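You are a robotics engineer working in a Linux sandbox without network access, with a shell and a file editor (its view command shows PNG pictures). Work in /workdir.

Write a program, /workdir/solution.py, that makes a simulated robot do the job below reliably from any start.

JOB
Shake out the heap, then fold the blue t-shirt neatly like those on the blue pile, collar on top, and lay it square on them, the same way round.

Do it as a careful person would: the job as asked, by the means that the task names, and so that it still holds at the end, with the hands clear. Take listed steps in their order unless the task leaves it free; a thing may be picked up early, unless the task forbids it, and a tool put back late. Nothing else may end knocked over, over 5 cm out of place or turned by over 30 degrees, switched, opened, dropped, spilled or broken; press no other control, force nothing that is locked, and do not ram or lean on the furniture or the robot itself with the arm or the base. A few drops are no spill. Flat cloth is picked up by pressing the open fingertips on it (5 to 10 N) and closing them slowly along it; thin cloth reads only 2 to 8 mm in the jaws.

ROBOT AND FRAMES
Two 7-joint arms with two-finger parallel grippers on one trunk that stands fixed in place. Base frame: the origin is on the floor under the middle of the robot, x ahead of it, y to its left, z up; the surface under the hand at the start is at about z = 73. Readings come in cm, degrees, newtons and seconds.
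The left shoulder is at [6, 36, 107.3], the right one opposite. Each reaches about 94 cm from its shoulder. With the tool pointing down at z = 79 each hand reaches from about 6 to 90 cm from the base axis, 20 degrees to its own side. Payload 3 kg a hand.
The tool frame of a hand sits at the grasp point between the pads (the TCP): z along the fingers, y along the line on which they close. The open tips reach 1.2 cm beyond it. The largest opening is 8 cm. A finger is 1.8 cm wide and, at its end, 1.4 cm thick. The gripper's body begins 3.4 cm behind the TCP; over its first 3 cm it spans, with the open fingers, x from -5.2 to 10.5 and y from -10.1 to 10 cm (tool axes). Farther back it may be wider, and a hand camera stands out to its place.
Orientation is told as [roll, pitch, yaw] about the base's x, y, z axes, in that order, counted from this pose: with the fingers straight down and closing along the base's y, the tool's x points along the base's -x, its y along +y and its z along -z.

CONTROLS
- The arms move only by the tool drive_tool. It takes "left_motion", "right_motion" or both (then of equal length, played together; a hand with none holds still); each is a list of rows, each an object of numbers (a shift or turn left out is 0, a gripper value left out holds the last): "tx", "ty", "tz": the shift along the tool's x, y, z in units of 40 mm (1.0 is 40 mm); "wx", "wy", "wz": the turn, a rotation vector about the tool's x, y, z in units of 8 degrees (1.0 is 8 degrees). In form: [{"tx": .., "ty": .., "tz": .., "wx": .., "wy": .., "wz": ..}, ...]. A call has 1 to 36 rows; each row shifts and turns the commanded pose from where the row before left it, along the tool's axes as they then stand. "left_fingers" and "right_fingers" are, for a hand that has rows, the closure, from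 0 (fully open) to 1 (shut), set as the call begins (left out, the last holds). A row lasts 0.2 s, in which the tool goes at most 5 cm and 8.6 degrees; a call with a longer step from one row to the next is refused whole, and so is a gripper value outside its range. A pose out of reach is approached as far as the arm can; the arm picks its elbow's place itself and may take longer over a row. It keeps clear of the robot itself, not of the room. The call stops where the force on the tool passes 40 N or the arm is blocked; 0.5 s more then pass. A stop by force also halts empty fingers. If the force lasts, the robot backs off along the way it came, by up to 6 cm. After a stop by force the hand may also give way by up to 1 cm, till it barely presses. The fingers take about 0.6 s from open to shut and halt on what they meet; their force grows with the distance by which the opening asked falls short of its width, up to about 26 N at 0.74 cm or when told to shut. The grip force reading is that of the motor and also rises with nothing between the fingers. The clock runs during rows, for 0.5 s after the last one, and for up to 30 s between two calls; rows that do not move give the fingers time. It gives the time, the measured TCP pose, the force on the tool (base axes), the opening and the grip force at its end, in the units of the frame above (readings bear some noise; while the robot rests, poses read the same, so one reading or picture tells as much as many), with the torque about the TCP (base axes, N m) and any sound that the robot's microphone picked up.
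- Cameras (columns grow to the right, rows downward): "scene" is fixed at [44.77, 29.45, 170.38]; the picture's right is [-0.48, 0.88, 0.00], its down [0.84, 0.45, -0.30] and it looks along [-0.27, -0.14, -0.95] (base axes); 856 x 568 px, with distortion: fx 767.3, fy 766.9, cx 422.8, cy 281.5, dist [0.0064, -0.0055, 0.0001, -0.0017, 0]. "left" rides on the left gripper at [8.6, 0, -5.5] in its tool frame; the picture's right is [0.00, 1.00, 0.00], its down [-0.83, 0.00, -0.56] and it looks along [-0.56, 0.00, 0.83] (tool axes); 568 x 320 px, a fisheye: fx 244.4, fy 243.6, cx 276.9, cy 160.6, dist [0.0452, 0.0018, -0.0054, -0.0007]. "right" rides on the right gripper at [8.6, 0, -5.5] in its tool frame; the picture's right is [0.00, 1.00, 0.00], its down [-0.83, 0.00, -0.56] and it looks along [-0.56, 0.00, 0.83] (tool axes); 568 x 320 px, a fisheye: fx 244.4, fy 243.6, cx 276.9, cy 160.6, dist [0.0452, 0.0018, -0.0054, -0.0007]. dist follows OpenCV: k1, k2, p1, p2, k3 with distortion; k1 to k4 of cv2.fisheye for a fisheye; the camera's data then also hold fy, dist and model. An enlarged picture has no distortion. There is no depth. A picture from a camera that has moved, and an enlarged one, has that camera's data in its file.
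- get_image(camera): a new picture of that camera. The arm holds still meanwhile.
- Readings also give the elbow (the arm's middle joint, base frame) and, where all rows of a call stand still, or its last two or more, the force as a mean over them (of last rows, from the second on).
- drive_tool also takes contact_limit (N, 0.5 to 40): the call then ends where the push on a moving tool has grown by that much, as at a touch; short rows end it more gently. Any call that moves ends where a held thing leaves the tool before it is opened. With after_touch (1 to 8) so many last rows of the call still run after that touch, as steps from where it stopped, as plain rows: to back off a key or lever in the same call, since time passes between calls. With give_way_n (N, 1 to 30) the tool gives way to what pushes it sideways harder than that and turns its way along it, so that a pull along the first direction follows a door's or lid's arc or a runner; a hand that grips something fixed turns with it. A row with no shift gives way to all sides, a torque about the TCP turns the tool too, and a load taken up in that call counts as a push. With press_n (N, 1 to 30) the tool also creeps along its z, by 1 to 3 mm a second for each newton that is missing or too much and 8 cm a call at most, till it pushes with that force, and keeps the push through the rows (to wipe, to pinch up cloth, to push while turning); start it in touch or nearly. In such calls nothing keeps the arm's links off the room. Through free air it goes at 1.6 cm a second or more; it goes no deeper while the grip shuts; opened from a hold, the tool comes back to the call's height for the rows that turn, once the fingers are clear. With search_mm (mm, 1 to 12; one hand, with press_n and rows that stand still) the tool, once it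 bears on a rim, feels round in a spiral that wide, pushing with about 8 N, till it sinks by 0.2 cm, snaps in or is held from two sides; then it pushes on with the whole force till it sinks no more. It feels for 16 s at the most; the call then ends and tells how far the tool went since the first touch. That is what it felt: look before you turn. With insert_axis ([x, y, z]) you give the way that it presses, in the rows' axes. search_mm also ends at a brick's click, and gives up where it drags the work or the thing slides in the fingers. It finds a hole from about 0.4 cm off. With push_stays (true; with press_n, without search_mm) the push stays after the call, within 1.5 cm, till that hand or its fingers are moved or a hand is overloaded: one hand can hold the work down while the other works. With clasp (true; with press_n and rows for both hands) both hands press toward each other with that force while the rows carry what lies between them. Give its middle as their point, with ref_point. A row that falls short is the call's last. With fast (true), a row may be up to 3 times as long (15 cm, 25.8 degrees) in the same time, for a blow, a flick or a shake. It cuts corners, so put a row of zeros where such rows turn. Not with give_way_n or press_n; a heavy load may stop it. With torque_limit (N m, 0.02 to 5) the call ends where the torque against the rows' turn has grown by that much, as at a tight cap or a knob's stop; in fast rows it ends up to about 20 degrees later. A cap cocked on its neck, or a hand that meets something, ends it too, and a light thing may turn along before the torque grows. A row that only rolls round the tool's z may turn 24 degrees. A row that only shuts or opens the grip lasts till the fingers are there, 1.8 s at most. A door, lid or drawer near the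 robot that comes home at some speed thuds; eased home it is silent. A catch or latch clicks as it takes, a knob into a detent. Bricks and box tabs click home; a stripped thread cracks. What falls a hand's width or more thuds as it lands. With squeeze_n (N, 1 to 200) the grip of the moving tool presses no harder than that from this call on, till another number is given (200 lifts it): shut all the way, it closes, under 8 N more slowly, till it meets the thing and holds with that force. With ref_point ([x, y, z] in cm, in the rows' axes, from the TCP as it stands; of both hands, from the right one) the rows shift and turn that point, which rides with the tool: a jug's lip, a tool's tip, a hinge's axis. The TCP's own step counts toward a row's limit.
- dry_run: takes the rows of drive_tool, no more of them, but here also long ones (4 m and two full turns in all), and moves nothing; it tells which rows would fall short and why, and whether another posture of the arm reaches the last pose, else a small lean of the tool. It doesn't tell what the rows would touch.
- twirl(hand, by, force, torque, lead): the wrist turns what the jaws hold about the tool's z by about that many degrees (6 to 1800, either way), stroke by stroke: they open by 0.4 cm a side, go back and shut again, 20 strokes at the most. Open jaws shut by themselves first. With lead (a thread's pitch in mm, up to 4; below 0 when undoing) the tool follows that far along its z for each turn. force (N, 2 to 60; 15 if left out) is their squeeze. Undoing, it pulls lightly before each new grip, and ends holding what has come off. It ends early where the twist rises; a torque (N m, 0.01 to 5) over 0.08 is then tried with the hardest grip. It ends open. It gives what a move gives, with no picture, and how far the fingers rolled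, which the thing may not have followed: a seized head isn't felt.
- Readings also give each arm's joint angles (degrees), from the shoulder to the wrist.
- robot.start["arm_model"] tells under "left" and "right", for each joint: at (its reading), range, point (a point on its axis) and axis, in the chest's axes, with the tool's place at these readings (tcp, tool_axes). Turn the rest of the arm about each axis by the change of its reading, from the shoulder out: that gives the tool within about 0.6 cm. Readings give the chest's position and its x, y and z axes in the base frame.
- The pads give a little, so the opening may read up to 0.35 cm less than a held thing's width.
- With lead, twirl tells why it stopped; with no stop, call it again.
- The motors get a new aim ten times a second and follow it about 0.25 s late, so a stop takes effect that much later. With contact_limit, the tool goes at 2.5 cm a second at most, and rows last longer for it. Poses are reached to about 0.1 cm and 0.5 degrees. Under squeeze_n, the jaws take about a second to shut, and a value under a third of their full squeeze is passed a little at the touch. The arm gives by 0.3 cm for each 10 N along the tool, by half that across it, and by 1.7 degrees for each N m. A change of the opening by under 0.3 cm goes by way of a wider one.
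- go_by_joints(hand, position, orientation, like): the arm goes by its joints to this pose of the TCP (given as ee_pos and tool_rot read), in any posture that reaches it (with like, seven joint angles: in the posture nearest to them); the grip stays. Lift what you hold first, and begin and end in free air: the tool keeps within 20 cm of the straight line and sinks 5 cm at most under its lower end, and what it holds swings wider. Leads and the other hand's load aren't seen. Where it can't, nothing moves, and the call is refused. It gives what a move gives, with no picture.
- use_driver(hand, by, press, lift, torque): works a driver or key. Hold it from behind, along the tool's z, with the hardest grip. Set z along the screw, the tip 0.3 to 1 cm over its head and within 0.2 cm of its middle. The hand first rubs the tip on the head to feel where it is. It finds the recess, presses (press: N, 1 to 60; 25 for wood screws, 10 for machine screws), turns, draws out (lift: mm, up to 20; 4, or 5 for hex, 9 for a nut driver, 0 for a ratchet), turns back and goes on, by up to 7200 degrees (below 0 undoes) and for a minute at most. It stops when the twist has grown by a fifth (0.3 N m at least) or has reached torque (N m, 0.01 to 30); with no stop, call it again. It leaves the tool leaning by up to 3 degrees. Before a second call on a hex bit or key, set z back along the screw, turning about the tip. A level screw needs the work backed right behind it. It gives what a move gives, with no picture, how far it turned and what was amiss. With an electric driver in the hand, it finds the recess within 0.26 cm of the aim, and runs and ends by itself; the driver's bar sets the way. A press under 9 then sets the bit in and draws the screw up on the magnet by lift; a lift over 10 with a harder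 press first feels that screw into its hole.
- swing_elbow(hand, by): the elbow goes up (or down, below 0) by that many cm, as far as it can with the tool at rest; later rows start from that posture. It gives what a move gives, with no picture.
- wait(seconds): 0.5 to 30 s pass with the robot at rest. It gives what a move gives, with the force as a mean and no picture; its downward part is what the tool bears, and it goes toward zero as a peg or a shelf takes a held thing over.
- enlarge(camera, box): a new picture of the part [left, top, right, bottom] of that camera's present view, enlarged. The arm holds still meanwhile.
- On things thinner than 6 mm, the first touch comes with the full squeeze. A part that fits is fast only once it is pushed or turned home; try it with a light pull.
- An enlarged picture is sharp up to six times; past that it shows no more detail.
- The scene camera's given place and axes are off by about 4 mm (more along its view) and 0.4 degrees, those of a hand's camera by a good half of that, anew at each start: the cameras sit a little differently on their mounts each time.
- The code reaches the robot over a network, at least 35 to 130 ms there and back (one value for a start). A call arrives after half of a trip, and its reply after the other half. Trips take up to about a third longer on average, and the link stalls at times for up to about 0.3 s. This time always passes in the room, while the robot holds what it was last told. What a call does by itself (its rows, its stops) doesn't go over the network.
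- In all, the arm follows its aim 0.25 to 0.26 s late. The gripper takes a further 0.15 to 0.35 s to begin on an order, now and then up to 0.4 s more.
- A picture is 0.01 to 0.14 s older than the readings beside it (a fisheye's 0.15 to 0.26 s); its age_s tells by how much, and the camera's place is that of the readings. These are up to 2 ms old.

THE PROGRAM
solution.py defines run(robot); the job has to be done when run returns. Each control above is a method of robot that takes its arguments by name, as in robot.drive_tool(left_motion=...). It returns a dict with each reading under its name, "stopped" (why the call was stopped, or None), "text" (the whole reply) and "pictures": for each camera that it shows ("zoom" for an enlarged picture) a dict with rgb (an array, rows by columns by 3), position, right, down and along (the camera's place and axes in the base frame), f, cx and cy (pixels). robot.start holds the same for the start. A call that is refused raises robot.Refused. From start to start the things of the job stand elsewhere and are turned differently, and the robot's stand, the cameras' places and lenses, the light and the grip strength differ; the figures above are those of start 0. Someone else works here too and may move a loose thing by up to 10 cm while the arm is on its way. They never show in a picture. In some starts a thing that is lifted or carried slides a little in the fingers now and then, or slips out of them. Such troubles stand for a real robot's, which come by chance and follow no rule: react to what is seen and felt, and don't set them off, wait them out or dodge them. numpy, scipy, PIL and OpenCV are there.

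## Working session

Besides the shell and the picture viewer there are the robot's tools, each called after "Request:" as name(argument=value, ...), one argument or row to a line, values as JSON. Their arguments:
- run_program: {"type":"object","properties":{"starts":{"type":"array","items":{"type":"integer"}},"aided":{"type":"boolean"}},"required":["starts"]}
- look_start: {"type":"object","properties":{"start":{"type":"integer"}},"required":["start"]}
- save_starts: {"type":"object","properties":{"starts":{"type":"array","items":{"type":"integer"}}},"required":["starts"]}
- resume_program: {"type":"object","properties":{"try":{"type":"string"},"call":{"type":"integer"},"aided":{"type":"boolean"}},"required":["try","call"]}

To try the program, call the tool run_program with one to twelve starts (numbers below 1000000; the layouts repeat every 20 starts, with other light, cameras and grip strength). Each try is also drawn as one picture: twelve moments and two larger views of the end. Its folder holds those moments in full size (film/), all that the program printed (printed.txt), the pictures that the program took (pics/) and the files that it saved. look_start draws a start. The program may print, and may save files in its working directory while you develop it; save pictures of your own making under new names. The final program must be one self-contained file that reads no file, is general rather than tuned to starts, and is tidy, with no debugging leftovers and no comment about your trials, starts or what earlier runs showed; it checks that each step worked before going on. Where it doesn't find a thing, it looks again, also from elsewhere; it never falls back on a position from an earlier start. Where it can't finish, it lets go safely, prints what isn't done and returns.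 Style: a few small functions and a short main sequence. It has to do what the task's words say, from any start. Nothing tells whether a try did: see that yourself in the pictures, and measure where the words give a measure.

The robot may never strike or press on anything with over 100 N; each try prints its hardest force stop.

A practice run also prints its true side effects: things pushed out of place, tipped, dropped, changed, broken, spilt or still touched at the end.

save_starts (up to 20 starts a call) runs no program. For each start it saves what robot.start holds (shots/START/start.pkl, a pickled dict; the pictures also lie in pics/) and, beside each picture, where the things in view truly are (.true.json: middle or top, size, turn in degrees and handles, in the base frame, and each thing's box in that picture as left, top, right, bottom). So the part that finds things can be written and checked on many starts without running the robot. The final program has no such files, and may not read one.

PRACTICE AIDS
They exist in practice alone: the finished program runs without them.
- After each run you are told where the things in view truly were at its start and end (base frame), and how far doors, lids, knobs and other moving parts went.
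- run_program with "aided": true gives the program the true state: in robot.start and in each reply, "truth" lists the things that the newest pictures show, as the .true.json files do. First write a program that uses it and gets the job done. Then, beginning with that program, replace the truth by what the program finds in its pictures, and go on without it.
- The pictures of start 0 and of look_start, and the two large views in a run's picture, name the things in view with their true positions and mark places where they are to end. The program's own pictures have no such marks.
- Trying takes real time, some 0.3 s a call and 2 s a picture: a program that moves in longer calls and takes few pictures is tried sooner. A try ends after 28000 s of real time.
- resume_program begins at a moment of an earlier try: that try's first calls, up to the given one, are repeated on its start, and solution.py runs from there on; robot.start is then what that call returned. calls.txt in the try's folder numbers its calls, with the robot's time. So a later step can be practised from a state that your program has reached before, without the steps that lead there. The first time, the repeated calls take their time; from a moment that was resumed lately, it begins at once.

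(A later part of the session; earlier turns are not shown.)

```bash
cd /workdir; sed -n 330,800p dev/main.py
```

```text
    @staticmethod
    def find_prints(white):
        """Frames at the big star of each print that lies flat, pointing to the collar."""
        labels, count = ndimage.label(white)
        stars, stripes = [], []
        for blob in (GRID[labels == k] for k in np.flatnonzero(np.bincount(labels.ravel())[1:] * CELL ** 2 > 6) + 1):
            spreads, axes = np.linalg.eigh(np.cov(blob.T))
            narrow, long = np.sqrt(12 * spreads)
            if narrow > 3.5 and long < 6.5:
                stars.append(blob.mean(0))
            elif narrow < 2.4 and 10.5 < long < 15.5:
                stripes.append((blob.mean(0), axes[:, 0]))
        return [Frame(star, bearing(across * ((star - middle) @ across)))
                for star, (middle, across) in product(stars, stripes)
                if 4.6 < abs((star - middle) @ across) <= length(star - middle) < 7]

    def find_pile(self, known):
        """The pile's frame at the middle of its fold; where cloth covers it, the one last seen."""
        folds = [Frame(self.raised(p.origin, PILE_TOP - 0.8) - FOLDED_STAR * p.ahead, p.angle) for p in self.prints]
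        if known:
            folds = [f for f in folds if length(f.origin - known.origin) < 12 and abs(wrap(f.angle - known.angle)) < 40]
        else:
            folds = [f for f in folds if self.share(self.cloth, f.patch((3, 19), (-6, 6))) > 0.97]
        return min(folds, key=lambda fold: fold.origin[1], default=known)

    def pile_outline(self):
        def box(margin):
            return self.pile.point(*np.meshgrid([-margin, FOLDED_LENGTH + margin], np.array([-1, 1]) * (FOLDED_WIDTH / 2 + margin)))
        top = self.raised(box(0.4), 2 * TABLE - PILE_TOP)
        hull = cv2.convexHull(np.round((np.r_[box(1.6), top] - GRID[0, 0]) / CELL).reshape(-1, 2)[:, ::-1].astype(np.int32))
        return cv2.fillConvexPoly(np.zeros(GRID.shape[:2], np.uint8), hull, 1) > 0

    def outline(self):
        """The shirt's outline, a point every quarter of a centimetre."""
        contour = max(cv2.findContours(self.shirt.astype(np.uint8), cv2.RETR_EXTERNAL, cv2.CHAIN_APPROX_NONE)[0], key=len)
        outline = ndimage.gaussian_filter1d(GRID[contour[:, 0, 1], contour[:, 0, 0]], 1.5, axis=0, mode="wrap")
        run = np.r_[0, np.cumsum(length(np.diff(outline, axis=0)))]
        return np.stack([np.interp(np.arange(0, run[-1], 0.25), run, c) for c in outline.T], -1)

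    def corners(self):
        """Corners of the outline; the more pointed, the likelier the tip of a sleeve or the end of the hem."""
        outline = self.outline()
        tips = outline @ [1, 1j]
        narrow, wide = (np.angle((np.roll(tips, k) - tips) / (np.roll(tips, -k) - tips), deg=True) % 360 for k in (12, 32))
        angles = 0.4 * narrow + 0.6 * wide
        corners = []
        for i in np.flatnonzero((angles == ndimage.minimum_filter1d(angles, 33, mode="wrap")) & (angles < 150)):
            inward = self.points[length(self.points - outline[i]) < 4].mean(0) - outline[i]
            if self.share(self.clear, outline[i]):
                corners.append(Corner(outline[i], bearing(inward), (130 - max(angles[i], 75)) / 40))
        return corners

    def hem(self):
        """The end of the outline that fits the hem best, with a frame that leads from its middle to the collar."""
        outline, hems = self.outline(), []
        for angle in range(0, 360, 5):
            v, u = Frame((0, 0), angle).local(outline)
            right, left = (outline[np.argmax(np.where(v < v.min() + 10, side * u - v, -np.inf))] for side in (-1, 1))
            span, frame = length(left - right), Frame((left + right) / 2, bearing(left - right) - 90)
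            if span > 20:
                side = max(span, HEM) / 2 + 1.5
                inside = self.share(self.shirt, frame.patch((1.5, 20), (1.5 - span / 2, span / 2 - 1.5)))
                beyond = self.share(self.shirt, frame.patch((-4.5, -1.5), (-side, side)))
                beside = max(self.share(self.shirt, frame.patch((0, 15), u)) for u in ((side, side + 3), (-side - 3, -side)))
                misfit = 4 * (1 - inside) + 2 * beyond + 1.5 * beside + abs(span - HEM + 0.7) / 16
                if self.front:
                    misfit += 0.35 if abs(wrap(frame.angle - self.front.angle)) > 35 else -0.35
                hems.append(Hem(1 - misfit, frame, span))
        return max(hems, key=lambda hem: hem.fit, default=Hem(0, None, 0))

    def face(self, hem):
        """1 if the shirt lies face up, -1 if face down, 0 if the place of its print is covered."""
        if self.share(self.red, hem.frame.patch((16, 29), (-8, 8))) > 0.03:
            return 1
        return -1 if self.share(self.shirt, hem.frame.patch((34, 37), (-6, 6))) > 0.7 else 0

    def edges(self, frame, v):
        """The right and left edge of the shirt where it crosses v."""
        along, across = frame.local(self.points)
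        row = across[abs(along - v) < 0.6]
        return (row.min(), row.max()) if len(row) else (0.0, 0.0)

    def ends(self, frame, u):
        """The near and far end of the shirt along u."""
        return self.edges(Frame(frame.origin, frame.angle - 90), -u)


def largest(mask):
    labels, count = ndimage.label(mask)
    return labels == 1 + np.argmax(np.bincount(labels.ravel(), minlength=2)[1:])


class Eyes:
    """Looks down on the table with the left hand's camera and keeps track of the pile."""

    def __init__(self, arms):
        self.arms, self.pile = arms, None

    def glance(self, y):
        parks = [("right", spot((52, -18), 100, 75), [30, -4, -9, 134, 0, 50, -53]),
                 ("left", spot((53.4, y), 124.5, 0, (-24.3, 0)), [0, 3, 0, 87, 0, 115, 0])]
        for hand, point, posture in parks + parks:
            with suppress(self.arms.robot.Refused):
                if length(self.arms.at[hand] - point) > 3:
                    self.arms.swing_to(hand, point, posture)
        for hand, point, _ in parks:
            if length(self.arms.at[hand] - point) > 3:
                self.arms.go({hand: point})
        self.arms.stay(HANDS, gap=8)
        return View(self.arms.robot.enlarge(camera="left", box=[110, 40, 410, 235])["pictures"]["zoom"], self.pile)

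    def look(self):
        """A view that shows the pile and the shirt, if need be from other places."""
        for y in (32, 14, 46):
            view = self.glance(y)
            self.pile = view.pile
            if view.pile and view.area > 60:
                return view
        raise Setback("the shirt is not in sight" if self.pile else "the pile is not in sight")


def pile_edge(pile):
    """How far the pile reaches toward the free part of the table."""
    return pile.point(np.array([0, FOLDED_LENGTH]), FOLDED_WIDTH / 2)[:, 1].max() + 1


# ---------------------------------------------------------------- shaking out

def within_reach(hand, xy, pile):
    """Whether a hand can pinch at a point of the table with its open fingers clear of the pile."""
    v, u = pile.local(xy)
    clearance = max(abs(v - FOLDED_LENGTH / 2) - FOLDED_LENGTH / 2, abs(u) - FOLDED_WIDTH / 2)
    return clearance > 4.5 and xy[0] > 24 and xy[1] < LEFT_LIMIT and 24 < length(xy - SHOULDER[hand][:2]) < 83


def corner_grip(corner):
    return Grip(corner.tip + 1.3 * heading(corner.inward), corner.inward)


def hem_grip(hem, side):
    """The grip on the hem's right (-1) or left (1) end."""
    return Grip(hem.frame.point(0.7, side * (hem.span / 2 - 1.9)), hem.frame.angle)


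def held_last(last, *points):
    return all(any(length(point - xy) < 9 for xy in last) for point in points)


def yaws_for(hand, grip, turns=(0.0,)):
    """The yaws that close along a grip and leave the wrist room for the turns to come, the roomiest first."""
    middle = bearing(grip.centre - SHOULDER[hand][:2]) + YAW_MIDDLE[hand]
    strain = {yaw: max(abs(yaw + turn - middle) for turn in (0, *turns))
              for yaw in wrap(grip.inward + 90, middle, 180) + np.array([-180, 0, 180])}
    return [yaw for yaw in sorted(strain, key=strain.get) if strain[yaw] < 160]


def shake_out(arms, grips, pile, z=TOUCH):
    """Lifts the shirt at the first grip that the left hand reaches, shakes it and draws it out along the table.

    Returns where the hand let go."""
    start, end = np.array([34.0, max(22, pile_edge(pile) + 7)]), np.array([61.0, 57.0])
    yaw = bearing(end - start) - 90
    lift = {"left": spot((46, 32), HANG + 6, yaw)}
    lay = [{"left": spot(xy, height, yaw)} for xy, height in ((start, HANG + 2), (start, HANG - 2), (end, TOUCH + 1.5))]
    for grip in grips:
        points = {"left": spot(grip.centre, z, yaws_for("left", grip)[0])}
        if arms.can(*approach(points), above(points, 30), lift, *lay):
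            pinch(arms, points, {"left": 1.3 * heading(grip.inward)})
            arms.carry(above(points, 30), lift)
            shake(arms, ["left"], 10)
            arms.carry(*lay, step=4)
            release(arms, ["left"])
            return [end]
    raise Setback("no part of the shirt is within reach")


def single_grips(view, last):
    """Grips for one hand: pointed corners that were not held last, other corners, the point deepest in the cloth."""
    corners = sorted(view.corners(), key=lambda c: np.random.normal(2 * held_last(last, c.tip) - c.score, 0.1))
    deepest = GRID.reshape(-1, 2)[np.argmax(ndimage.distance_transform_edt(view.shirt))]
    return [grip for grip in (*map(corner_grip, corners), Grip(deepest, 0)) if within_reach("left", grip.centre, view.pile)]


def paired_grips(view, last):
    """Grips for both hands, the most promising first, each with whether the shirt would land face down.

    The hem is best. Next come two pointed corners far apart, but not those that were held last."""
    hem, plans = view.hem(), []
    found = hem.fit > 0.68
    for side in (-1, 1) if found else ():
        grips = {"left": hem_grip(hem, side), "right": hem_grip(hem, -side)}
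        face_down = view.face(hem) == -side
        rolled = not view.front or length(view.front.origin - hem.frame.origin) < STAR - 3
        if face_down or not (rolled and held_last(last, *(grip.centre for grip in grips.values()))):
            plans.append((10 - face_down, grips, face_down))
    for right, left in permutations(view.corners(), 2):
        span, scores = length(left.tip - right.tip), sorted((right.score, left.score))
        score = np.random.normal(2 * scores[0] + scores[1] / 2 + min(span, 44) / 10, 0.15)
        score -= 3 * held_last(last, right.tip, left.tip)
        score -= 3 * (found and any(hem.frame.local(corner.tip)[0] < 8 for corner in (right, left)))
        if span > 24:
            plans.append((score, {"left": corner_grip(left), "right": corner_grip(right)}, False))
    return [(grips, face_down) for _, grips, face_down in sorted(plans, key=lambda plan: -plan[0])
            if all(within_reach(hand, grips[hand].centre, view.pile) for hand in HANDS)
            and -20 < wrap(bearing(grips["left"].centre - grips["right"].centre), 90) < 195]


def lifting(hold, middle, line):
    """The way up to the hanging place; the hands turn while low, where the arms pass each other."""
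    return [hold.at(middle, TOUCH + 3, line), hold.at((middle + (46, 34)) / 2, 88, np.clip(line, 50, 130)),
            hold.at((52, 38), HANG, LINE)]


def laying(hold, pile):
    """The way that draws a hanging shirt out toward the robot, the hands closing in where room is short."""
    right, left = max(19, pile_edge(pile) + 4), LEFT_LIMIT - 2.5
    frame = Frame((29.7, (right + left) / 2), LINE - 90)
    short = min(0, left - right - hold.span)
    travel = 47 if hold.span < HEM + 3 else 44.5
    steps = ((1, HANG - 2, 0), (1, HANG - 6, 0), (0.83, HANG - 12, 0), (0.4, TOUCH + 16, 0), (0.15, TOUCH + 5, 1), (0, TOUCH + 0.9, 1))
    return [hold.at(frame.point(share * travel), z, LINE, wider=low * short) for share, z, low in steps]


def turning(hold, pile):
    """The way that sets a hanging hem down beside the pile, the right hand at its far end."""
    y = max(20, pile_edge(pile) + 6.5)
    steps = (((50, 43), 116, 122, 0), ((48, y + 17), 98, 145, -4), ((48, y + 14), TOUCH + 6, 155, -5), ((46, y), TOUCH + 0.9, 175, 0))
    return [hold.at(middle, z, line, wider=wider) for middle, z, line, wider in steps]


def lift_by(arms, grips, pile, onward):
    """Pinches two grips and hangs the shirt taut between the hands. Returns the hold, or None if out of reach."""
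    between = grips["left"].centre - grips["right"].centre
    middle, line = grips["right"].centre + between / 2, wrap(bearing(between), 90)
    turns = [LINE - line] + [175 - line] * (onward is turning)
    for yaws in product(*(yaws_for(hand, grips[hand], turns) for hand in HANDS)):
        hold = Hold(length(between), np.array(yaws) - line)
        points = hold.at(middle, TOUCH, line)
        if arms.can(*approach(points), *lifting(hold, middle, line), *onward(hold, pile)):
            pinch(arms, points, {hand: 1.3 * heading(grips[hand].inward) for hand in HANDS})
            hold.span = arms.span()
            arms.carry(*lifting(hold, middle, line))
            if arms.move(hold.at((52, 38), HANG, LINE, wider=56 - hold.span), step=1, contact_limit=2.5):
                raise Setback("the shirt did not come taut")
            hold.span = arms.span() - 0.9
            arms.carry(hold.at((52, 38), HANG, LINE))
            return hold
    return None


def turn_round(arms, eyes, hold):
    """Sets the held hem down, pointing away from the robot, and takes it again with the hands exchanged."""
    arms.carry(*turning(hold, eyes.pile))
    ends = [arms.at[hand][:2] for hand in HANDS]
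    release(arms, HANDS, (0, -2))
    outline = eyes.look().outline()
    near, far = (outline[np.argmax(outline @ heading(175 + way) - 99 * (length(outline - end) > 7))]
                 for end, way in zip(ends, (45, 135)))
    hem = Hem(1, Frame((near + far) / 2, bearing(near - far) - 90), length(near - far))
    grips = {"left": hem_grip(hem, -1), "right": hem_grip(hem, 1)}
    hold = abs(hem.span - HEM) < 6 and lift_by(arms, grips, eyes.pile, laying)
    if not hold:
        raise Setback("the hem could not be taken again")
    return hold


def spread(arms, eyes, view, last):
    """Holds the shirt by two corners, or by one while it is bunched, shakes it and lays it out.

    Takes where the hands last let go, and returns where they let go now."""
    bunched = view.area < (420 if len(last) == 1 else 740)
    for grips, face_down in [] if bunched else paired_grips(view, last)[:8]:
        hold = lift_by(arms, grips, eyes.pile, turning if face_down else laying)
        if hold:
            if face_down:
                hold = turn_round(arms, eyes, hold)
            shake(arms, HANDS, 7)
            way = laying(hold, eyes.pile)
            arms.carry(way[0])
            arms.carry(*way[1:], step=3.8)
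            last = [arms.at[hand][:2] for hand in HANDS]
            release(arms, HANDS, 2 * heading(LINE + 90))
            return last
    return shake_out(arms, single_grips(view, last), eyes.pile)


def lay_flat(arms, eyes):
    """Shakes and spreads the shirt until it lies flat, face up and collar away. Returns that view."""
    view, last = eyes.look(), []
    for _ in range(10):
        if view.area > 1270 and shirt_frame(view, 2.8, tucked=False):
            return view
        last = spread(arms, eyes, view, last)
        view = eyes.look()
    raise Setback("the shirt does not come to lie flat")


# ---------------------------------------------------------------- folding

def shirt_frame(view, slack, tucked):
    """The shirt's frame at the middle of its hem if it lies face up and straight, collar away; else None.

    Its ends may be off by the slack; its sides have to lie spread, or, if that is allowed, tucked."""
    if view.front is None or abs(view.front.angle) > 25:
        return None
    frame = Frame(view.front.point(-STAR), view.front.angle)
    right, left = view.edges(frame, 7)
    middle = (left + right) / 2 if abs(left + right) < 3 else right + STRIP / 2 if left > -right else 0
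    if abs(middle) < 2:
        angle = bearing(view.front.origin - frame.point(7, middle))
        frame = Frame(view.front.origin - STAR * heading(angle), angle)
    near, far = np.transpose([view.ends(frame, u) for u in (-6, 6)])
    sides = np.abs([view.edges(frame, v) for v in (7, 13, 20)]).T
    straight = all(abs(side - HEM / 2 - 0.5).max() < 2 or (tucked and abs(side - STRIP / 2 - 1).max() < 3)
                   for side in sides)
    return frame if straight and abs(near - 1).max() < slack and abs(far - LENGTH).max() < slack else None


def overhang(view, frame, side):
    """How far the shirt sticks out beyond the strip on one side (-1 right, 1 left)."""
    return np.percentile(side * frame.local(view.points)[1], 99.5) - STRIP / 2


def tuck(arms, view, frame, side):
    """Lifts one fold line and sets it down moving outward, so that the side and its sleeve go under."""
    u = side * (STRIP / 2 - 0.2)
    near, far = view.ends(frame, u)
    middle = frame.point((near + far) / 2, u)
    goal = Frame(middle, frame.angle)
    if side < 0:
        goal = Frame((48, min(middle[1], max(19, pile_edge(view.pile) + 5))), -2)
    outward = side * goal.left
    for lean, turns in product((20, 10, 0), ((0, 180), (-180, 180))):
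        hold = Hold(far - near - 3.6, turns)
        points = hold.at(middle, TOUCH, frame.angle)
        way = [hold.at(middle - outward, TOUCH + 3, frame.angle)]
        way += [hold.at(goal.origin - s * outward, TOUCH + h, goal.angle, -t * lean * outward, wider=0.8)
                for s, h, t in ((14.5, 14, 1), (12, 12, 1), (5, 6, 1), (-0.5, 1.2, 0))]
        if arms.can(*approach(points), *way):
            pinch(arms, points)
            arms.carry(*way[:2], step=3.5)
            arms.carry(*way[2:], step=3)
            return release(arms, HANDS, 3 * outward)
    raise Setback("a fold line is out of reach")


def fold_sides(arms, eyes, view):
    """Tucks the sides under until a straight strip is left. Returns its view and frame."""
    for tucks in range(5):
        frame = shirt_frame(view, 4, tucked=True)
        if not frame:
            break
        sides = [side for side in (-1, 1) if overhang(view, frame, side) > 1.6 + 0.15 * tucks]
        if not sides:
            return view, frame
        tuck(arms, view, frame, sides[0])
        view = eyes.look()
    raise Setback("the sides do not lie straight")


def stack(arms, view, frame):
    """Lifts the strip at its middle and lays both halves on the pile, the collar half on top."""
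    pile, v = view.pile, STAR - FOLDED_STAR - 0.3
    right, left = view.edges(frame, v)
    middle, line = frame.point(v, (left + right) / 2), frame.angle + 90
    for splay in (0, 8, 15):
        hold = Hold(left - right - 3.8, (-180, 0), (splay, 0))
        points = hold.at(middle, TOUCH + 0.3, line)
        way = [hold.at(middle, 100, line)]
        way += [hold.at(pile.point(v), PILE_TOP + h, pile.angle + 90, lean * pile.ahead)
                for v, h, lean in ((23.6, 22, 0), (18.6, 16, 0), (9.6, 8.5, 15), (3.4, 2.7, 28))]
        if arms.can(*approach(points), *way):
            pinch(arms, points, least=0.5, gap=7, force=5.5)
            arms.carry(*way[:2])
            arms.carry(*way[2:], step=3)
            return release(arms, HANDS, -4 * pile.ahead)
    raise Setback("the strip or the pile is out of reach")


def lies_square(view, pile):
    """Whether the shirt covers the pile with its print where the pile's was and no cloth sticking out."""
    v, u = pile.local(view.raised(GRID[largest(view.cloth)], PILE_TOP + 1.3))
    excess = max(np.percentile(abs(v - FOLDED_LENGTH / 2), 99.5) - FOLDED_LENGTH / 2,
                 np.percentile(abs(u), 99.5) - FOLDED_WIDTH / 2)
    top = view.pile
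    return (top is not pile and view.area < 100 and excess < 2.8
            and length(top.origin - pile.origin) < 2.5 and abs(top.angle - pile.angle) < 8)


def take_off(arms, eyes):
    """Lifts the shirt off the pile if it lies there, pinching toward the side on which it hangs over."""
    view = eyes.glance(eyes.pile.point(FOLDED_LENGTH / 2)[1])
    if view.area < 250 or not single_grips(view, []):
        side = view.pile.local(view.points.mean(0)) if view.area > 30 else (FOLDED_LENGTH / 2, 0)
        places = np.clip(np.random.normal(side, 2, (4, 2)), (4, -5), (FOLDED_LENGTH - 4, 5))
        shake_out(arms, [Grip(view.pile.point(*place), view.pile.angle + 180) for place in places], eyes.pile, PILE_TOP + 3)


def run(robot):
    arms = Arms(robot)
    eyes = Eyes(arms)
    undone, on_pile, setbacks = "shaking out, folding and stacking", False, 0
    while setbacks < 12 and arms.state["clock"] < PATIENCE:
        try:
            if on_pile:
                take_off(arms, eyes)
            undone, on_pile = "shaking out, folding and stacking", False
            view = lay_flat(arms, eyes)
            undone = "folding and stacking"
            view, frame = fold_sides(arms, eyes, view)
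            undone, on_pile = "laying the shirt square on the pile", True
            stack(arms, view, frame)
            if lies_square(eyes.glance(eyes.pile.point(FOLDED_LENGTH / 2)[1]), eyes.pile):
                return
            raise Setback("the shirt does not lie square on the pile")
        except (Setback, robot.Refused) as setback:
            print("setback:", setback)
            setbacks += 1
            put_down(arms)
    print("not done:", undone)
```

```bash
cd /workdir; cat dev/dbg.py; cat dev/sum.py; cat dev/see.py; cat dev/ed.py; cat dev/m2.py; cat dev/smoke.py
```

```text
# ---- development hooks
import time, pickle, re, sys
def say(*a):
    with open('log.txt', 'a') as f: print(*a, file=f)
class Spy:
    def __init__(s, r): s.r = r; s.start = r.start; s.Refused = r.Refused; s.t0 = time.time(); s.n = 0; s.k = 0; s.last = r.start
    def __getattr__(s, name):
        def call(**kw):
            f = sys._getframe(1); names = []
            while f and len(names) < 9:
                if f.f_code.co_name not in ('drive', 'move', 'go', 'stay', 'carry', 'can', 'swing_to', '<genexpr>', 'call', 'run', '<module>', '<lambda>', 'logged') and f.f_code.co_filename == sys._getframe(0).f_code.co_filename: names.append(f.f_code.co_name)
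                f = f.f_back
            who = '<'.join(names[:2]); s.k += 1
            try: l = getattr(s.r, name)(**kw)
            except s.Refused as e:
                say(f'#{s.k} [{who}] REFUSED {name} {e}'); raise
            if name == 'dry_run':
                if 'every row' not in l['text']: say(f'#{s.k} [{who}] dry/{len(kw.get("left_motion") or kw.get("right_motion"))}', l['text'][:150].replace('\n', ' '))
            elif name in ('get_image', 'enlarge'):
                s.n += 1; c = kw['camera']
                pickle.dump((l['pictures']['zoom' if name == 'enlarge' else c], l.get('truth'), {k: v for k, v in s.last.items() if k != 'pictures'}), open(f'p{s.n:02d}_{c}.pkl', 'wb'))
                t = [t for t in l.get('truth') or [] if t['name'] == 'blue t-shirt']
                say(f'#{s.k} [{who}] PIC {s.n} {s.last["clock"]}s', *([t[0]['lies_open'], t[0]['top_z']] if t else []))
            else:
                s.last = l
                hs = [h for h in HANDS if h+'_motion' in kw or kw.get('hand') == h]
                notes = [x[:200] for x in l['text'].split('\n') if not re.match(r'(clock|left_|right_|chest|left joints|right joints|stops so|hardest)', x)]
                if who[:6] != 'glance' or notes: say(f"#{s.k} [{who}] {time.time()-s.t0:.0f}r {l['clock']}s", *[f"|{h[0]} {np.round(l[h+'_ee_pos'],1).tolist()} {np.round(l[h+'_tool_rot']).astype(int).tolist()} F{l[h+'_ft_force']} w{l[h+'_width']}".replace(', ', ',') for h in hs], *notes)
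            return l
        return call
def log_calls(name):
    fn = globals()[name]
    def logged(*a, **k):
        extra = ''
        if name == 'pinch': extra = {h[0]: np.round(p[[0, 1, 5]], 1).tolist() for h, p in a[1].items()}
        if name == 'tuck': extra = a[3]
        if name == 'spread' and a[0].state['clock'] > CAP or name == 'take_off' and a[0].state['clock'] > CAP - 40: raise Stop
        if name == 'stack' and FAULT[:1] == ['shift']:
            FAULT.clear(); p = a[1].pile; p.origin = p.origin + 7 * heading(np.random.uniform(-90, 90)); say('FAULT shift')
        if name != 'overhang': say('>>', name, extra)
        try: r = fn(*a, **k)
        except Setback as e: say('<< SETBACK in', name, e); raise
        if name == 'pinch': say('<< pinched', {h[0]: a[0].width(h) for h in a[1]})
        if name == 'overhang': say('<< over', a[2], round(r, 1))
        if name == 'lies_square': say('<< square', r); r and pat()
        if name == 'lift_by' and r: say('<< span', round(r.span, 1))
        return r
    globals()[name] = logged
for _n in ('pinch', 'shake_out', 'spread', 'lift_by', 'turn_round', 'tuck', 'stack', 'put_down', 'lies_square', 'lay_flat', 'take_off', 'overhang'): log_calls(_n)
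_run = run
CAP = 560
FAULT = list([('shift',), ('stack', 2, 1), ('stack', 2, 2), ('stack', 2, 2, 'low'), ('stack', 2, 1, 'low'), ('tuck', 2, 1), ('spread', 3, 1), ('lift_by', 4, 1), ('shake_out', 2, 1), ('stack', 1, 1, 'low')][np.random.default_rng().integers(10)])
_carry = Arms.carry
def carry(self, *way, **k):
    if FAULT and sys._getframe(1).f_code.co_name == FAULT[0]:
        FAULT[1] -= 1
        if FAULT[1] == 0:
            if FAULT[3:]: self.go(*way[:-1], **k)
            hands = list(np.random.permutation(list(way[-1])))[:FAULT[2]]; say('FAULT', FAULT, hands); FAULT.clear()
            self.stay(hands, 3, gap=3); self.stay(hands, 1, gap=0); raise Setback('injected')
    return _carry(self, *way, **k)
Arms.carry = carry
_init = Eyes.__init__
def init(self, arms):
    global EYES
    _init(self, arms); EYES = self
Eyes.__init__ = init
def pat():
    arms, pile = EYES.arms, EYES.pile
    for v, u in ((7, 6.5), (15, 6.5), (15, -6.5), (7, -6.5)):
        P = {'left': spot(pile.point(v, u), 82.5, pile.angle - 90)}
        arms.go(above(P, 3), P, gap=7); arms.stay(P, 4, press_n=3); arms.read('left'); arms.go(above(P, 3))
    EYES.glance(pile.point(11)[1])
class Stop(BaseException): pass
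def run(robot):
    global SPY
    SPY = Spy(robot)
    try: _run(SPY)
    except Stop: say('CAP')
import sys,re,glob
for d in sorted(glob.glob(f'runs/{sys.argv[1]}_start*'),key=lambda d:int(d.split('start')[1])):
    out=[]
    for l in open(d+'/log.txt'):
        if m:=re.search(r'PIC (\d+) \S+ ?(\S*)',l): out.append(f'{m[1]}:{m[2][1:]}')
        elif m:=re.match(r'>> (shake_out|turn_round|tuck|stack)',l): out.append({'shake_out':'one','turn_round':'TURN','tuck':'T','stack':'STACK'}[m[1]])
        elif m:=re.match(r'<< span (\d+)',l): out.append('s'+m[1])
        elif m:=re.match(r'<< square (\w+)',l): out.append('='+m[1])
        elif l.startswith('FAULT'): out.append('<'+l[6:].strip()+'>')
        elif l.startswith('>> put_down'): out.append('!!')
    print(d.split('start')[1],' '.join(out))
# see.py cols scale files : draws what View finds
import sys,pickle,re,os; sys.path.insert(0,'dev')
from main import *
import main
def load(f):
    c,t,l=pickle.load(open(f,'rb'))
    if 'dist' in c:
        K=np.array([[c['f'],0,c['cx']],[0,c['fy'],c['cy']],[0,0,1]]); P=np.array([[330,0,500],[0,330,500],[0,0,1.]])
        m=cv2.fisheye.initUndistortRectifyMap(K,np.array(c['dist'],float),np.eye(3),P,(1000,1000),cv2.CV_32FC1)
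        c=dict(c,rgb=cv2.remap(c['rgb'],*m,cv2.INTER_LINEAR),f=330,cx=500,cy=500)
    return c,t
def true_pile(t):
    p=[x for x in t or [] if x['name'].startswith('folded')]
    if not p: return None
    p=max(p,key=lambda x:x['centre'][2]); return Frame(np.array(p['centre'][:2])-11.2*heading(p['yaw']+90),p['yaw']+90)
def view_of(f):
    c,t=load(f); first=os.path.dirname(f)+'/p01_left.pkl'
    known=true_pile(t) or (View(load(first)[0],None).pile if os.path.exists(first) else None)
    return View(c,known),t
def draw(f,k,y0=4):
    v,t=view_of(f)
    im=v.colours.astype(float); im=np.clip(im*130/np.median(im[...,1]),0,255).astype(np.uint8)
    im=cv2.resize(im[::-1,::-1],None,fx=k,fy=k,interpolation=cv2.INTER_CUBIC); im=np.ascontiguousarray(im)
    def px(p): return int((GRID[0,-1,1]+.1-p[1])/CELL*k),int((GRID[-1,0,0]+.1-p[0])/CELL*k)
    for x in range(20,80,10):
        for y in range(-20,71,10): cv2.circle(im,px((x,y)),1,(255,255,255),-1)
    if v.area>0:
        for c in v.corners(): cv2.line(im,px(c.tip),px(c.tip+2*heading(c.inward)),(0,255,0),1); cv2.putText(im,f'{c.score*10:.0f}',px(c.tip-2*heading(c.inward)+[-1,1]),0,0.38,(0,0,0),1)
    for th in t or []:
        if th['name']=='blue t-shirt':
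            for n,p in zip('HhSsN',th['own_corners']+[th['neck']]): cv2.circle(im,px(p),2,(255,0,0),-1); cv2.putText(im,n,px(np.array(p[:2])+[0,-.6]),0,0.4,(255,170,0),1)
    hem=v.hem() if v.area>0 else Hem(0,None,0); best=hem.fit; face=''
    if best>0.68: cv2.line(im,px(hem.frame.point(0,-hem.span/2)),px(hem.frame.point(0,hem.span/2)),(255,255,255),1); face=f' f{v.face(hem)}'
    fr=shirt_frame(v,4,True) if v.area>0 else None
    if fr: cv2.polylines(im,[np.array([px(fr.point(a,b)) for a,b in((0,-9.2),(0,9.2),(LENGTH,9.2),(LENGTH,-9.2))])],True,(255,255,0),1)
    if v.pile: cv2.polylines(im,[np.array([px(v.pile.point(a,b)) for a,b in((0,-9.2),(0,9.2),(22,9.2),(22,-9.2))])],True,(255,255,0),1)
    n=int(re.search(r'/p(\d+)_',f)[1]); lg=os.path.dirname(f)+'/log.txt'; txt=''
    if os.path.exists(lg):
        m=re.search(rf'PIC {n} .*?\n(.*?)(PIC|\Z)',open(lg).read(),re.S); s=m[1] if m else ''
        for g in re.findall(r'>> pinch (\{.*\})',s):
            for h,p in eval(g).items():
                d=heading(p[2]+90)*2; cv2.line(im,px(p[:2]-d),px(p[:2]+d),(255,0,255) if h=='l' else (0,255,255),2)
        txt=' '.join(re.findall(r"<< pinched \{(.*)\}",s)+re.findall(r'<< span (.*)',s)+re.findall(r'>> spread (.*)',s)+re.findall(r'>> (turn_round|tuck.*|stack.*)',s)+re.findall(r'SETBACK in \w+ (.*)',s)[:1]).replace("'",'').replace(': ','')
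    if os.environ.get('PLAN') and v.area>420:
        last=[]
        if n>1:
            prev=re.search(rf'PIC {n-1} .*?\n(.*?)(PIC|\Z)',open(lg).read(),re.S)[1]; rl=re.findall(r'release<spread.*?\|l \[([-\d.]+),([-\d.]+).*?\|r \[([-\d.]+),([-\d.]+)',prev)
            if rl: last=list(np.array(rl[0],float).reshape(2,2))
        for g,fd in paired_grips(v,last)[:1]:
            for h in g: cv2.circle(im,px(g[h].centre),7,(255,0,255) if h=='left' else (0,255,255),2 if fd else 1)
    im=im[px((76,0))[1]:px((19,0))[1],px((0,69))[0]:px((0,y0))[0]].copy()
    cv2.putText(im,re.sub(r'runs/(\d+)_start(\d+)/p(\d+).*',r'\1/\2/\3',f)+f' A{v.area:.0f} h{best:.2f}'+face,(2,11),0,0.4,(255,255,0),1)
    cv2.putText(im,txt,(2,im.shape[0]-4),0,0.4,(255,255,0),1)
    return im
if __name__=='__main__':
    if os.path.exists('dev/t.png'): os.remove('dev/t.png')
    cols=int(sys.argv[1]); ims=[draw(f,float(sys.argv[2]),float(os.environ.get('Y0',8))) for f in sys.argv[3:]]
    while len(ims)%cols: ims.append(np.zeros_like(ims[0]))
    cv2.imwrite('dev/t.png',np.vstack([np.hstack(ims[i:i+cols]) for i in range(0,len(ims),cols)])[:,:,::-1])
class Ed:
    def __init__(s,f): s.f=f; s.s=open(f).read()
    def rep(s,a,b):
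        assert s.s.count(a)==1,(a,s.s.count(a)); s.s=s.s.replace(a,b)
    def between(s,a,b,new):
        i=s.s.index(a); j=s.s.index(b,i) if b else len(s.s); s.s=s.s[:i]+new+s.s[j:]
    def save(s): open(s.f,'w').write(s.s)
import sys,pickle; sys.path.insert(0,'dev')
from see import *
ims=[]
for f in sys.argv[1:]:
    v,t=view_of(f); P=true_pile(t)
    pts=v.raised(GRID[largest(v.cloth)],78.0); a,u=P.local(pts)
    print(f[5:20],'v',np.round(np.percentile(a,[.3,99.7]),1),' '.join(f'{x}:{u[abs(a-x)<.5].min():.1f}/{u[abs(a-x)<.5].max():.1f}' for x in (2,6,10,14,18,21) if (abs(a-x)<.5).any()), 'print',np.round(P.local(v.pile.origin),1),round(v.pile.angle-P.angle,1))
    s=[x for x in t if x['name']=='blue t-shirt'][0]
    print('    own',np.round(np.transpose(P.local(np.array(s['own_corners']+[s['neck']])[:,:2])),1).tolist(),'centre',np.round(P.local(np.array(s['centre'][:2])),1),s['top_z'])
    c,_=load(f); G=P.point(*np.meshgrid(np.arange(28,-6,-.08),np.arange(17,-17,-.08),indexing='ij'))
    r=(np.dstack([G,np.full(G.shape[:2],78.)])-c['position'])@np.array([c['right'],c['down'],c['along']]).T
    px=(c['f']*r[...,:2]/r[...,2:]+[c['cx'],c['cy']]).astype(np.float32); im=cv2.remap(c['rgb'],px[...,0],px[...,1],cv2.INTER_CUBIC)
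    cv2.rectangle(im,(int((17-9.45)/.08),int((28-22.65)/.08)),(int((17+9.45)/.08),int((28+.25)/.08)),(255,255,0),1)
    cv2.putText(im,f[5:20],(2,14),0,.5,(255,255,0),1); ims.append(im)
while len(ims)%4: ims.append(np.zeros_like(ims[0]))
cv2.imwrite('dev/t.png',np.vstack([np.hstack(ims[i:i+4]) for i in range(0,len(ims),4)])[:,:,::-1])
import sys,os,pickle,glob; sys.path.insert(0,'/workdir/dev'); sys.path.insert(0,'/workdir')
import numpy as np
from fake import Fake
import see
import solution as S
os.makedirs('/tmp/smoke',exist_ok=True)
def pin(f):
    c,t=see.load('/workdir/'+f); o='/tmp/smoke/in_'+f.replace('/','_'); pickle.dump((c,t,{}),open(o,'wb')); return o
pics=[pin(f) for f in sys.argv[1:]]
os.chdir('/tmp/smoke')
if os.path.exists('log.txt'): os.remove('log.txt')

try: S.run(Fake(pics,'/workdir/shots/12/start.pkl'))
except IndexError as e: print("END",e)
print(open('log.txt').read())
```

```bash
cd /workdir; python dev/sum.py 031; ls runs | tail -14; Y0=-16 python dev/see.py 7 0.7 $(ls runs/031_start88/p*.pkl | head -14) $(ls runs/031_start89/p*.pkl | head -14)
```

```text
88 1:.18 one 2:.35 s49 3:.47 one 4:.38 s45 5:.46 one 6:.4 s47 7:.37 one 8:.54 s51 9:.66 s48 10:.62 s27 11:.88 !! 12:.88 s27 TURN 13:.56 s27 14:.9 T 15:.69 T 16:.51 STACK <['stack', 0, 2] [np.str_('right'), np.str_('left')]> !! 17:.18 one !! 18:.18 one !! 19:.18 one !!
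89 1:.18 one 2:.39 s49 3:.49 one 4:.41 s45 5:.49 s51 6:.53 s46 7:.62 s28 8:.89 T 9:.74 !! 10:.74 s33 11:.76 s28 12:.91 T 13:.72 T 14:.5 STACK <['stack', 0, 2] [np.str_('right'), np.str_('left')]> !! 15:.18 one !! 16:.18 one !! 17:.18 one !! 18:.18 one !! 19:.18 one !! 20:.18 one !!
90 1:.2 one <['shake_out', 0, 1] [np.str_('left')]> !! 2:.23 one 3:.4 !! 4:.19 one 5:.37 s47 6:.67 s35 7:.83 s28 8:.82 s27 9:.82 s29 10:.81 s29 11:.82 s30 12:.82 s29 13:.81 s29 14:.82 !! 15:.82 !! 16:.82 s29 17:.82 s28 18:.81 s29 19:.82
91 1:.2 one 2:.3 s36 3:.45 one 4:.44 s49 5:.7 s49 6:.64 s28 7:.88 s28 TURN 8:.61 s29 9:.94 T 10:.74 T 11:.48 !! 12:.48 one 13:.41 s47 14:.58 s43 15:.66 s30 16:.9 s28 TURN 17:.57 s30 18:.94 T 19:.75 T 20:.51 T 21:.5 STACK <['stack', 0, 1, 'low'] [np.str_('left')]> !!
92 1:.19 one 2:.41 s48 3:.72 s29 TURN 4:.63 s28 <['spread', 0, 1] [np.str_('left')]> !! 5:.18 one 6:.46 s47 7:.43 one 8:.48 s49 9:.55 s48 10:.63 s28 11:.93 T 12:.74 T 13:.51 STACK 14:.29 =True 15:.29
93 1:.19 one 2:.39 !! 3:.4 one 4:.39 s47 5:.65 s37 6:.77 s51 7:.57 s47 8:.62 s28 9:.9 s28 TURN 10:.64 s28 11:.92 T 12:.75 T 13:.51 STACK <['stack', 0, 1] [np.str_('left')]> !! 14:.15 one !! 15:.15 one !! 16:.15 one !! 17:.15 one !! 18:.15 one !! 19:.15 one !!
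94 1:.18 one 2:.41 s49 3:.48 one 4:.37 <['lift_by', 0, 1] [np.str_('right')]> !! 5:.21 one 6:.36 s42 7:.48 s35 8:.89 s44 9:.65 s28 10:.89 s28 TURN 11:.57 s29 12:.94 T 13:.71 T 14:.5 STACK 15:.26 =True 16:.26
95 1:.18 one <['shake_out', 0, 1] [np.str_('left')]> !! 2:.21 one 3:.41 s45 4:.66 s27 5:.88 s29 TURN 6:.64 s28 7:.92 T 8:.7 T 9:.49 STACK 10:.27 =True 11:.27
96 1:.18 one 2:.44 s48 3:.49 one 4:.47 s47 <['spread', 0, 1] [np.str_('left')]> !! 5:.19 one 6:.47 s47 7:.53 s38 8:.47 one 9:.43 s46 10:.48 one 11:.39 s41 12:.62 s31 13:.84 s48 14:.68 s28 15:.92 !! 16:.92 T 17:.71 T 18:.5 STACK 19:.28 =False !! 20:.28 one !!
97 1:.18 one <['shake_out', 0, 1] [np.str_('left')]> !! 2:.16 one 3:.44 s43 4:.49 s41 5:.48 one 6:.43 s47 7:.72 s28 TURN 8:.62 s30 9:.89 T 10:.71 T 11:.47 STACK 12:.27 =True 13:.27
98 1:.18 one 2:.55 one 3:.41 s46 4:.65 s28 5:.93 s28 TURN 6:.6 s27 7:.9 T <['tuck', 0, 1] [np.str_('right')]> !! 8:.3 one 9:.36 s47 10:.59 s42 11:.53 s45 12:.35 one 13:.44 s48 14:.57 s43 15:.68 s27 16:.89 s27 TURN 17:.56 s27 18:.91 T 19:.67 T 20:.49 STACK 21:.27 =True 22:.27
99 1:.18 one 2:.37 s41 3:.7 s45 4:.64 s27 5:.93 s27 TURN 6:.64 s28 7:.94 T <['tuck', 0, 1] [np.str_('left')]> !! 8:.21 one 9:.37 s41 10:.48 one 11:.47 s48 12:.68 s47 13:.63 s26 14:.9 s47 15:.65 s27 16:.97 s27 TURN 17:.64 s29 18:.89 T 19:.68 T 20:.5 STACK 21:.27 =True !!
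029_start87
030_start83
031_start88
031_start89
031_start90
031_start91
031_start92
031_start93
031_start94
031_start95
031_start96
031_start97
031_start98
031_start99
```

View /workdir/dev/t.png

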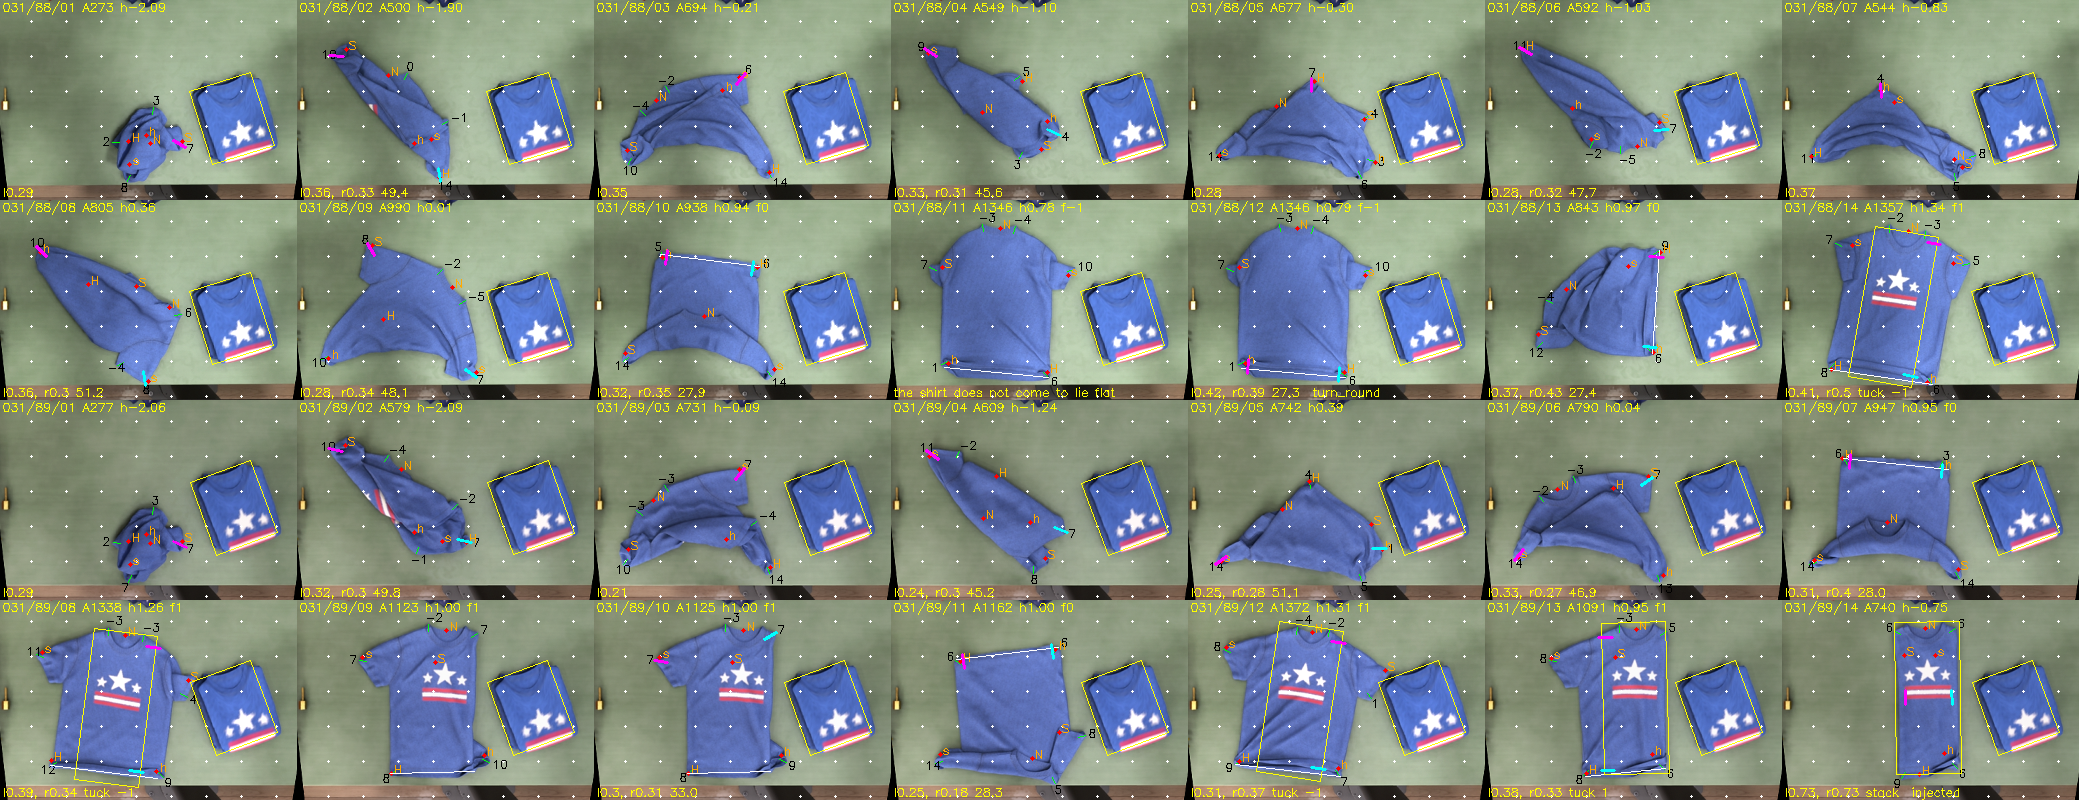

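```bash
cd /workdir; R=runs/031_start; Y0=-18 python dev/see.py 5 0.9 ${R}88/p17* ${R}89/p15* ${R}93/p14* ${R}96/p18* ${R}96/p19* ${R}90/p06* ${R}90/p07* ${R}90/p08* ${R}90/p09* ${R}90/p19* ${R}91/p09* ${R}91/p10* ${R}91/p11* ${R}91/p20* ${R}91/p21* ${R}93/p02* ${R}93/p06* ${R}94/p08* ${R}96/p13* ${R}99/p14*
```

```text
(no output)
```

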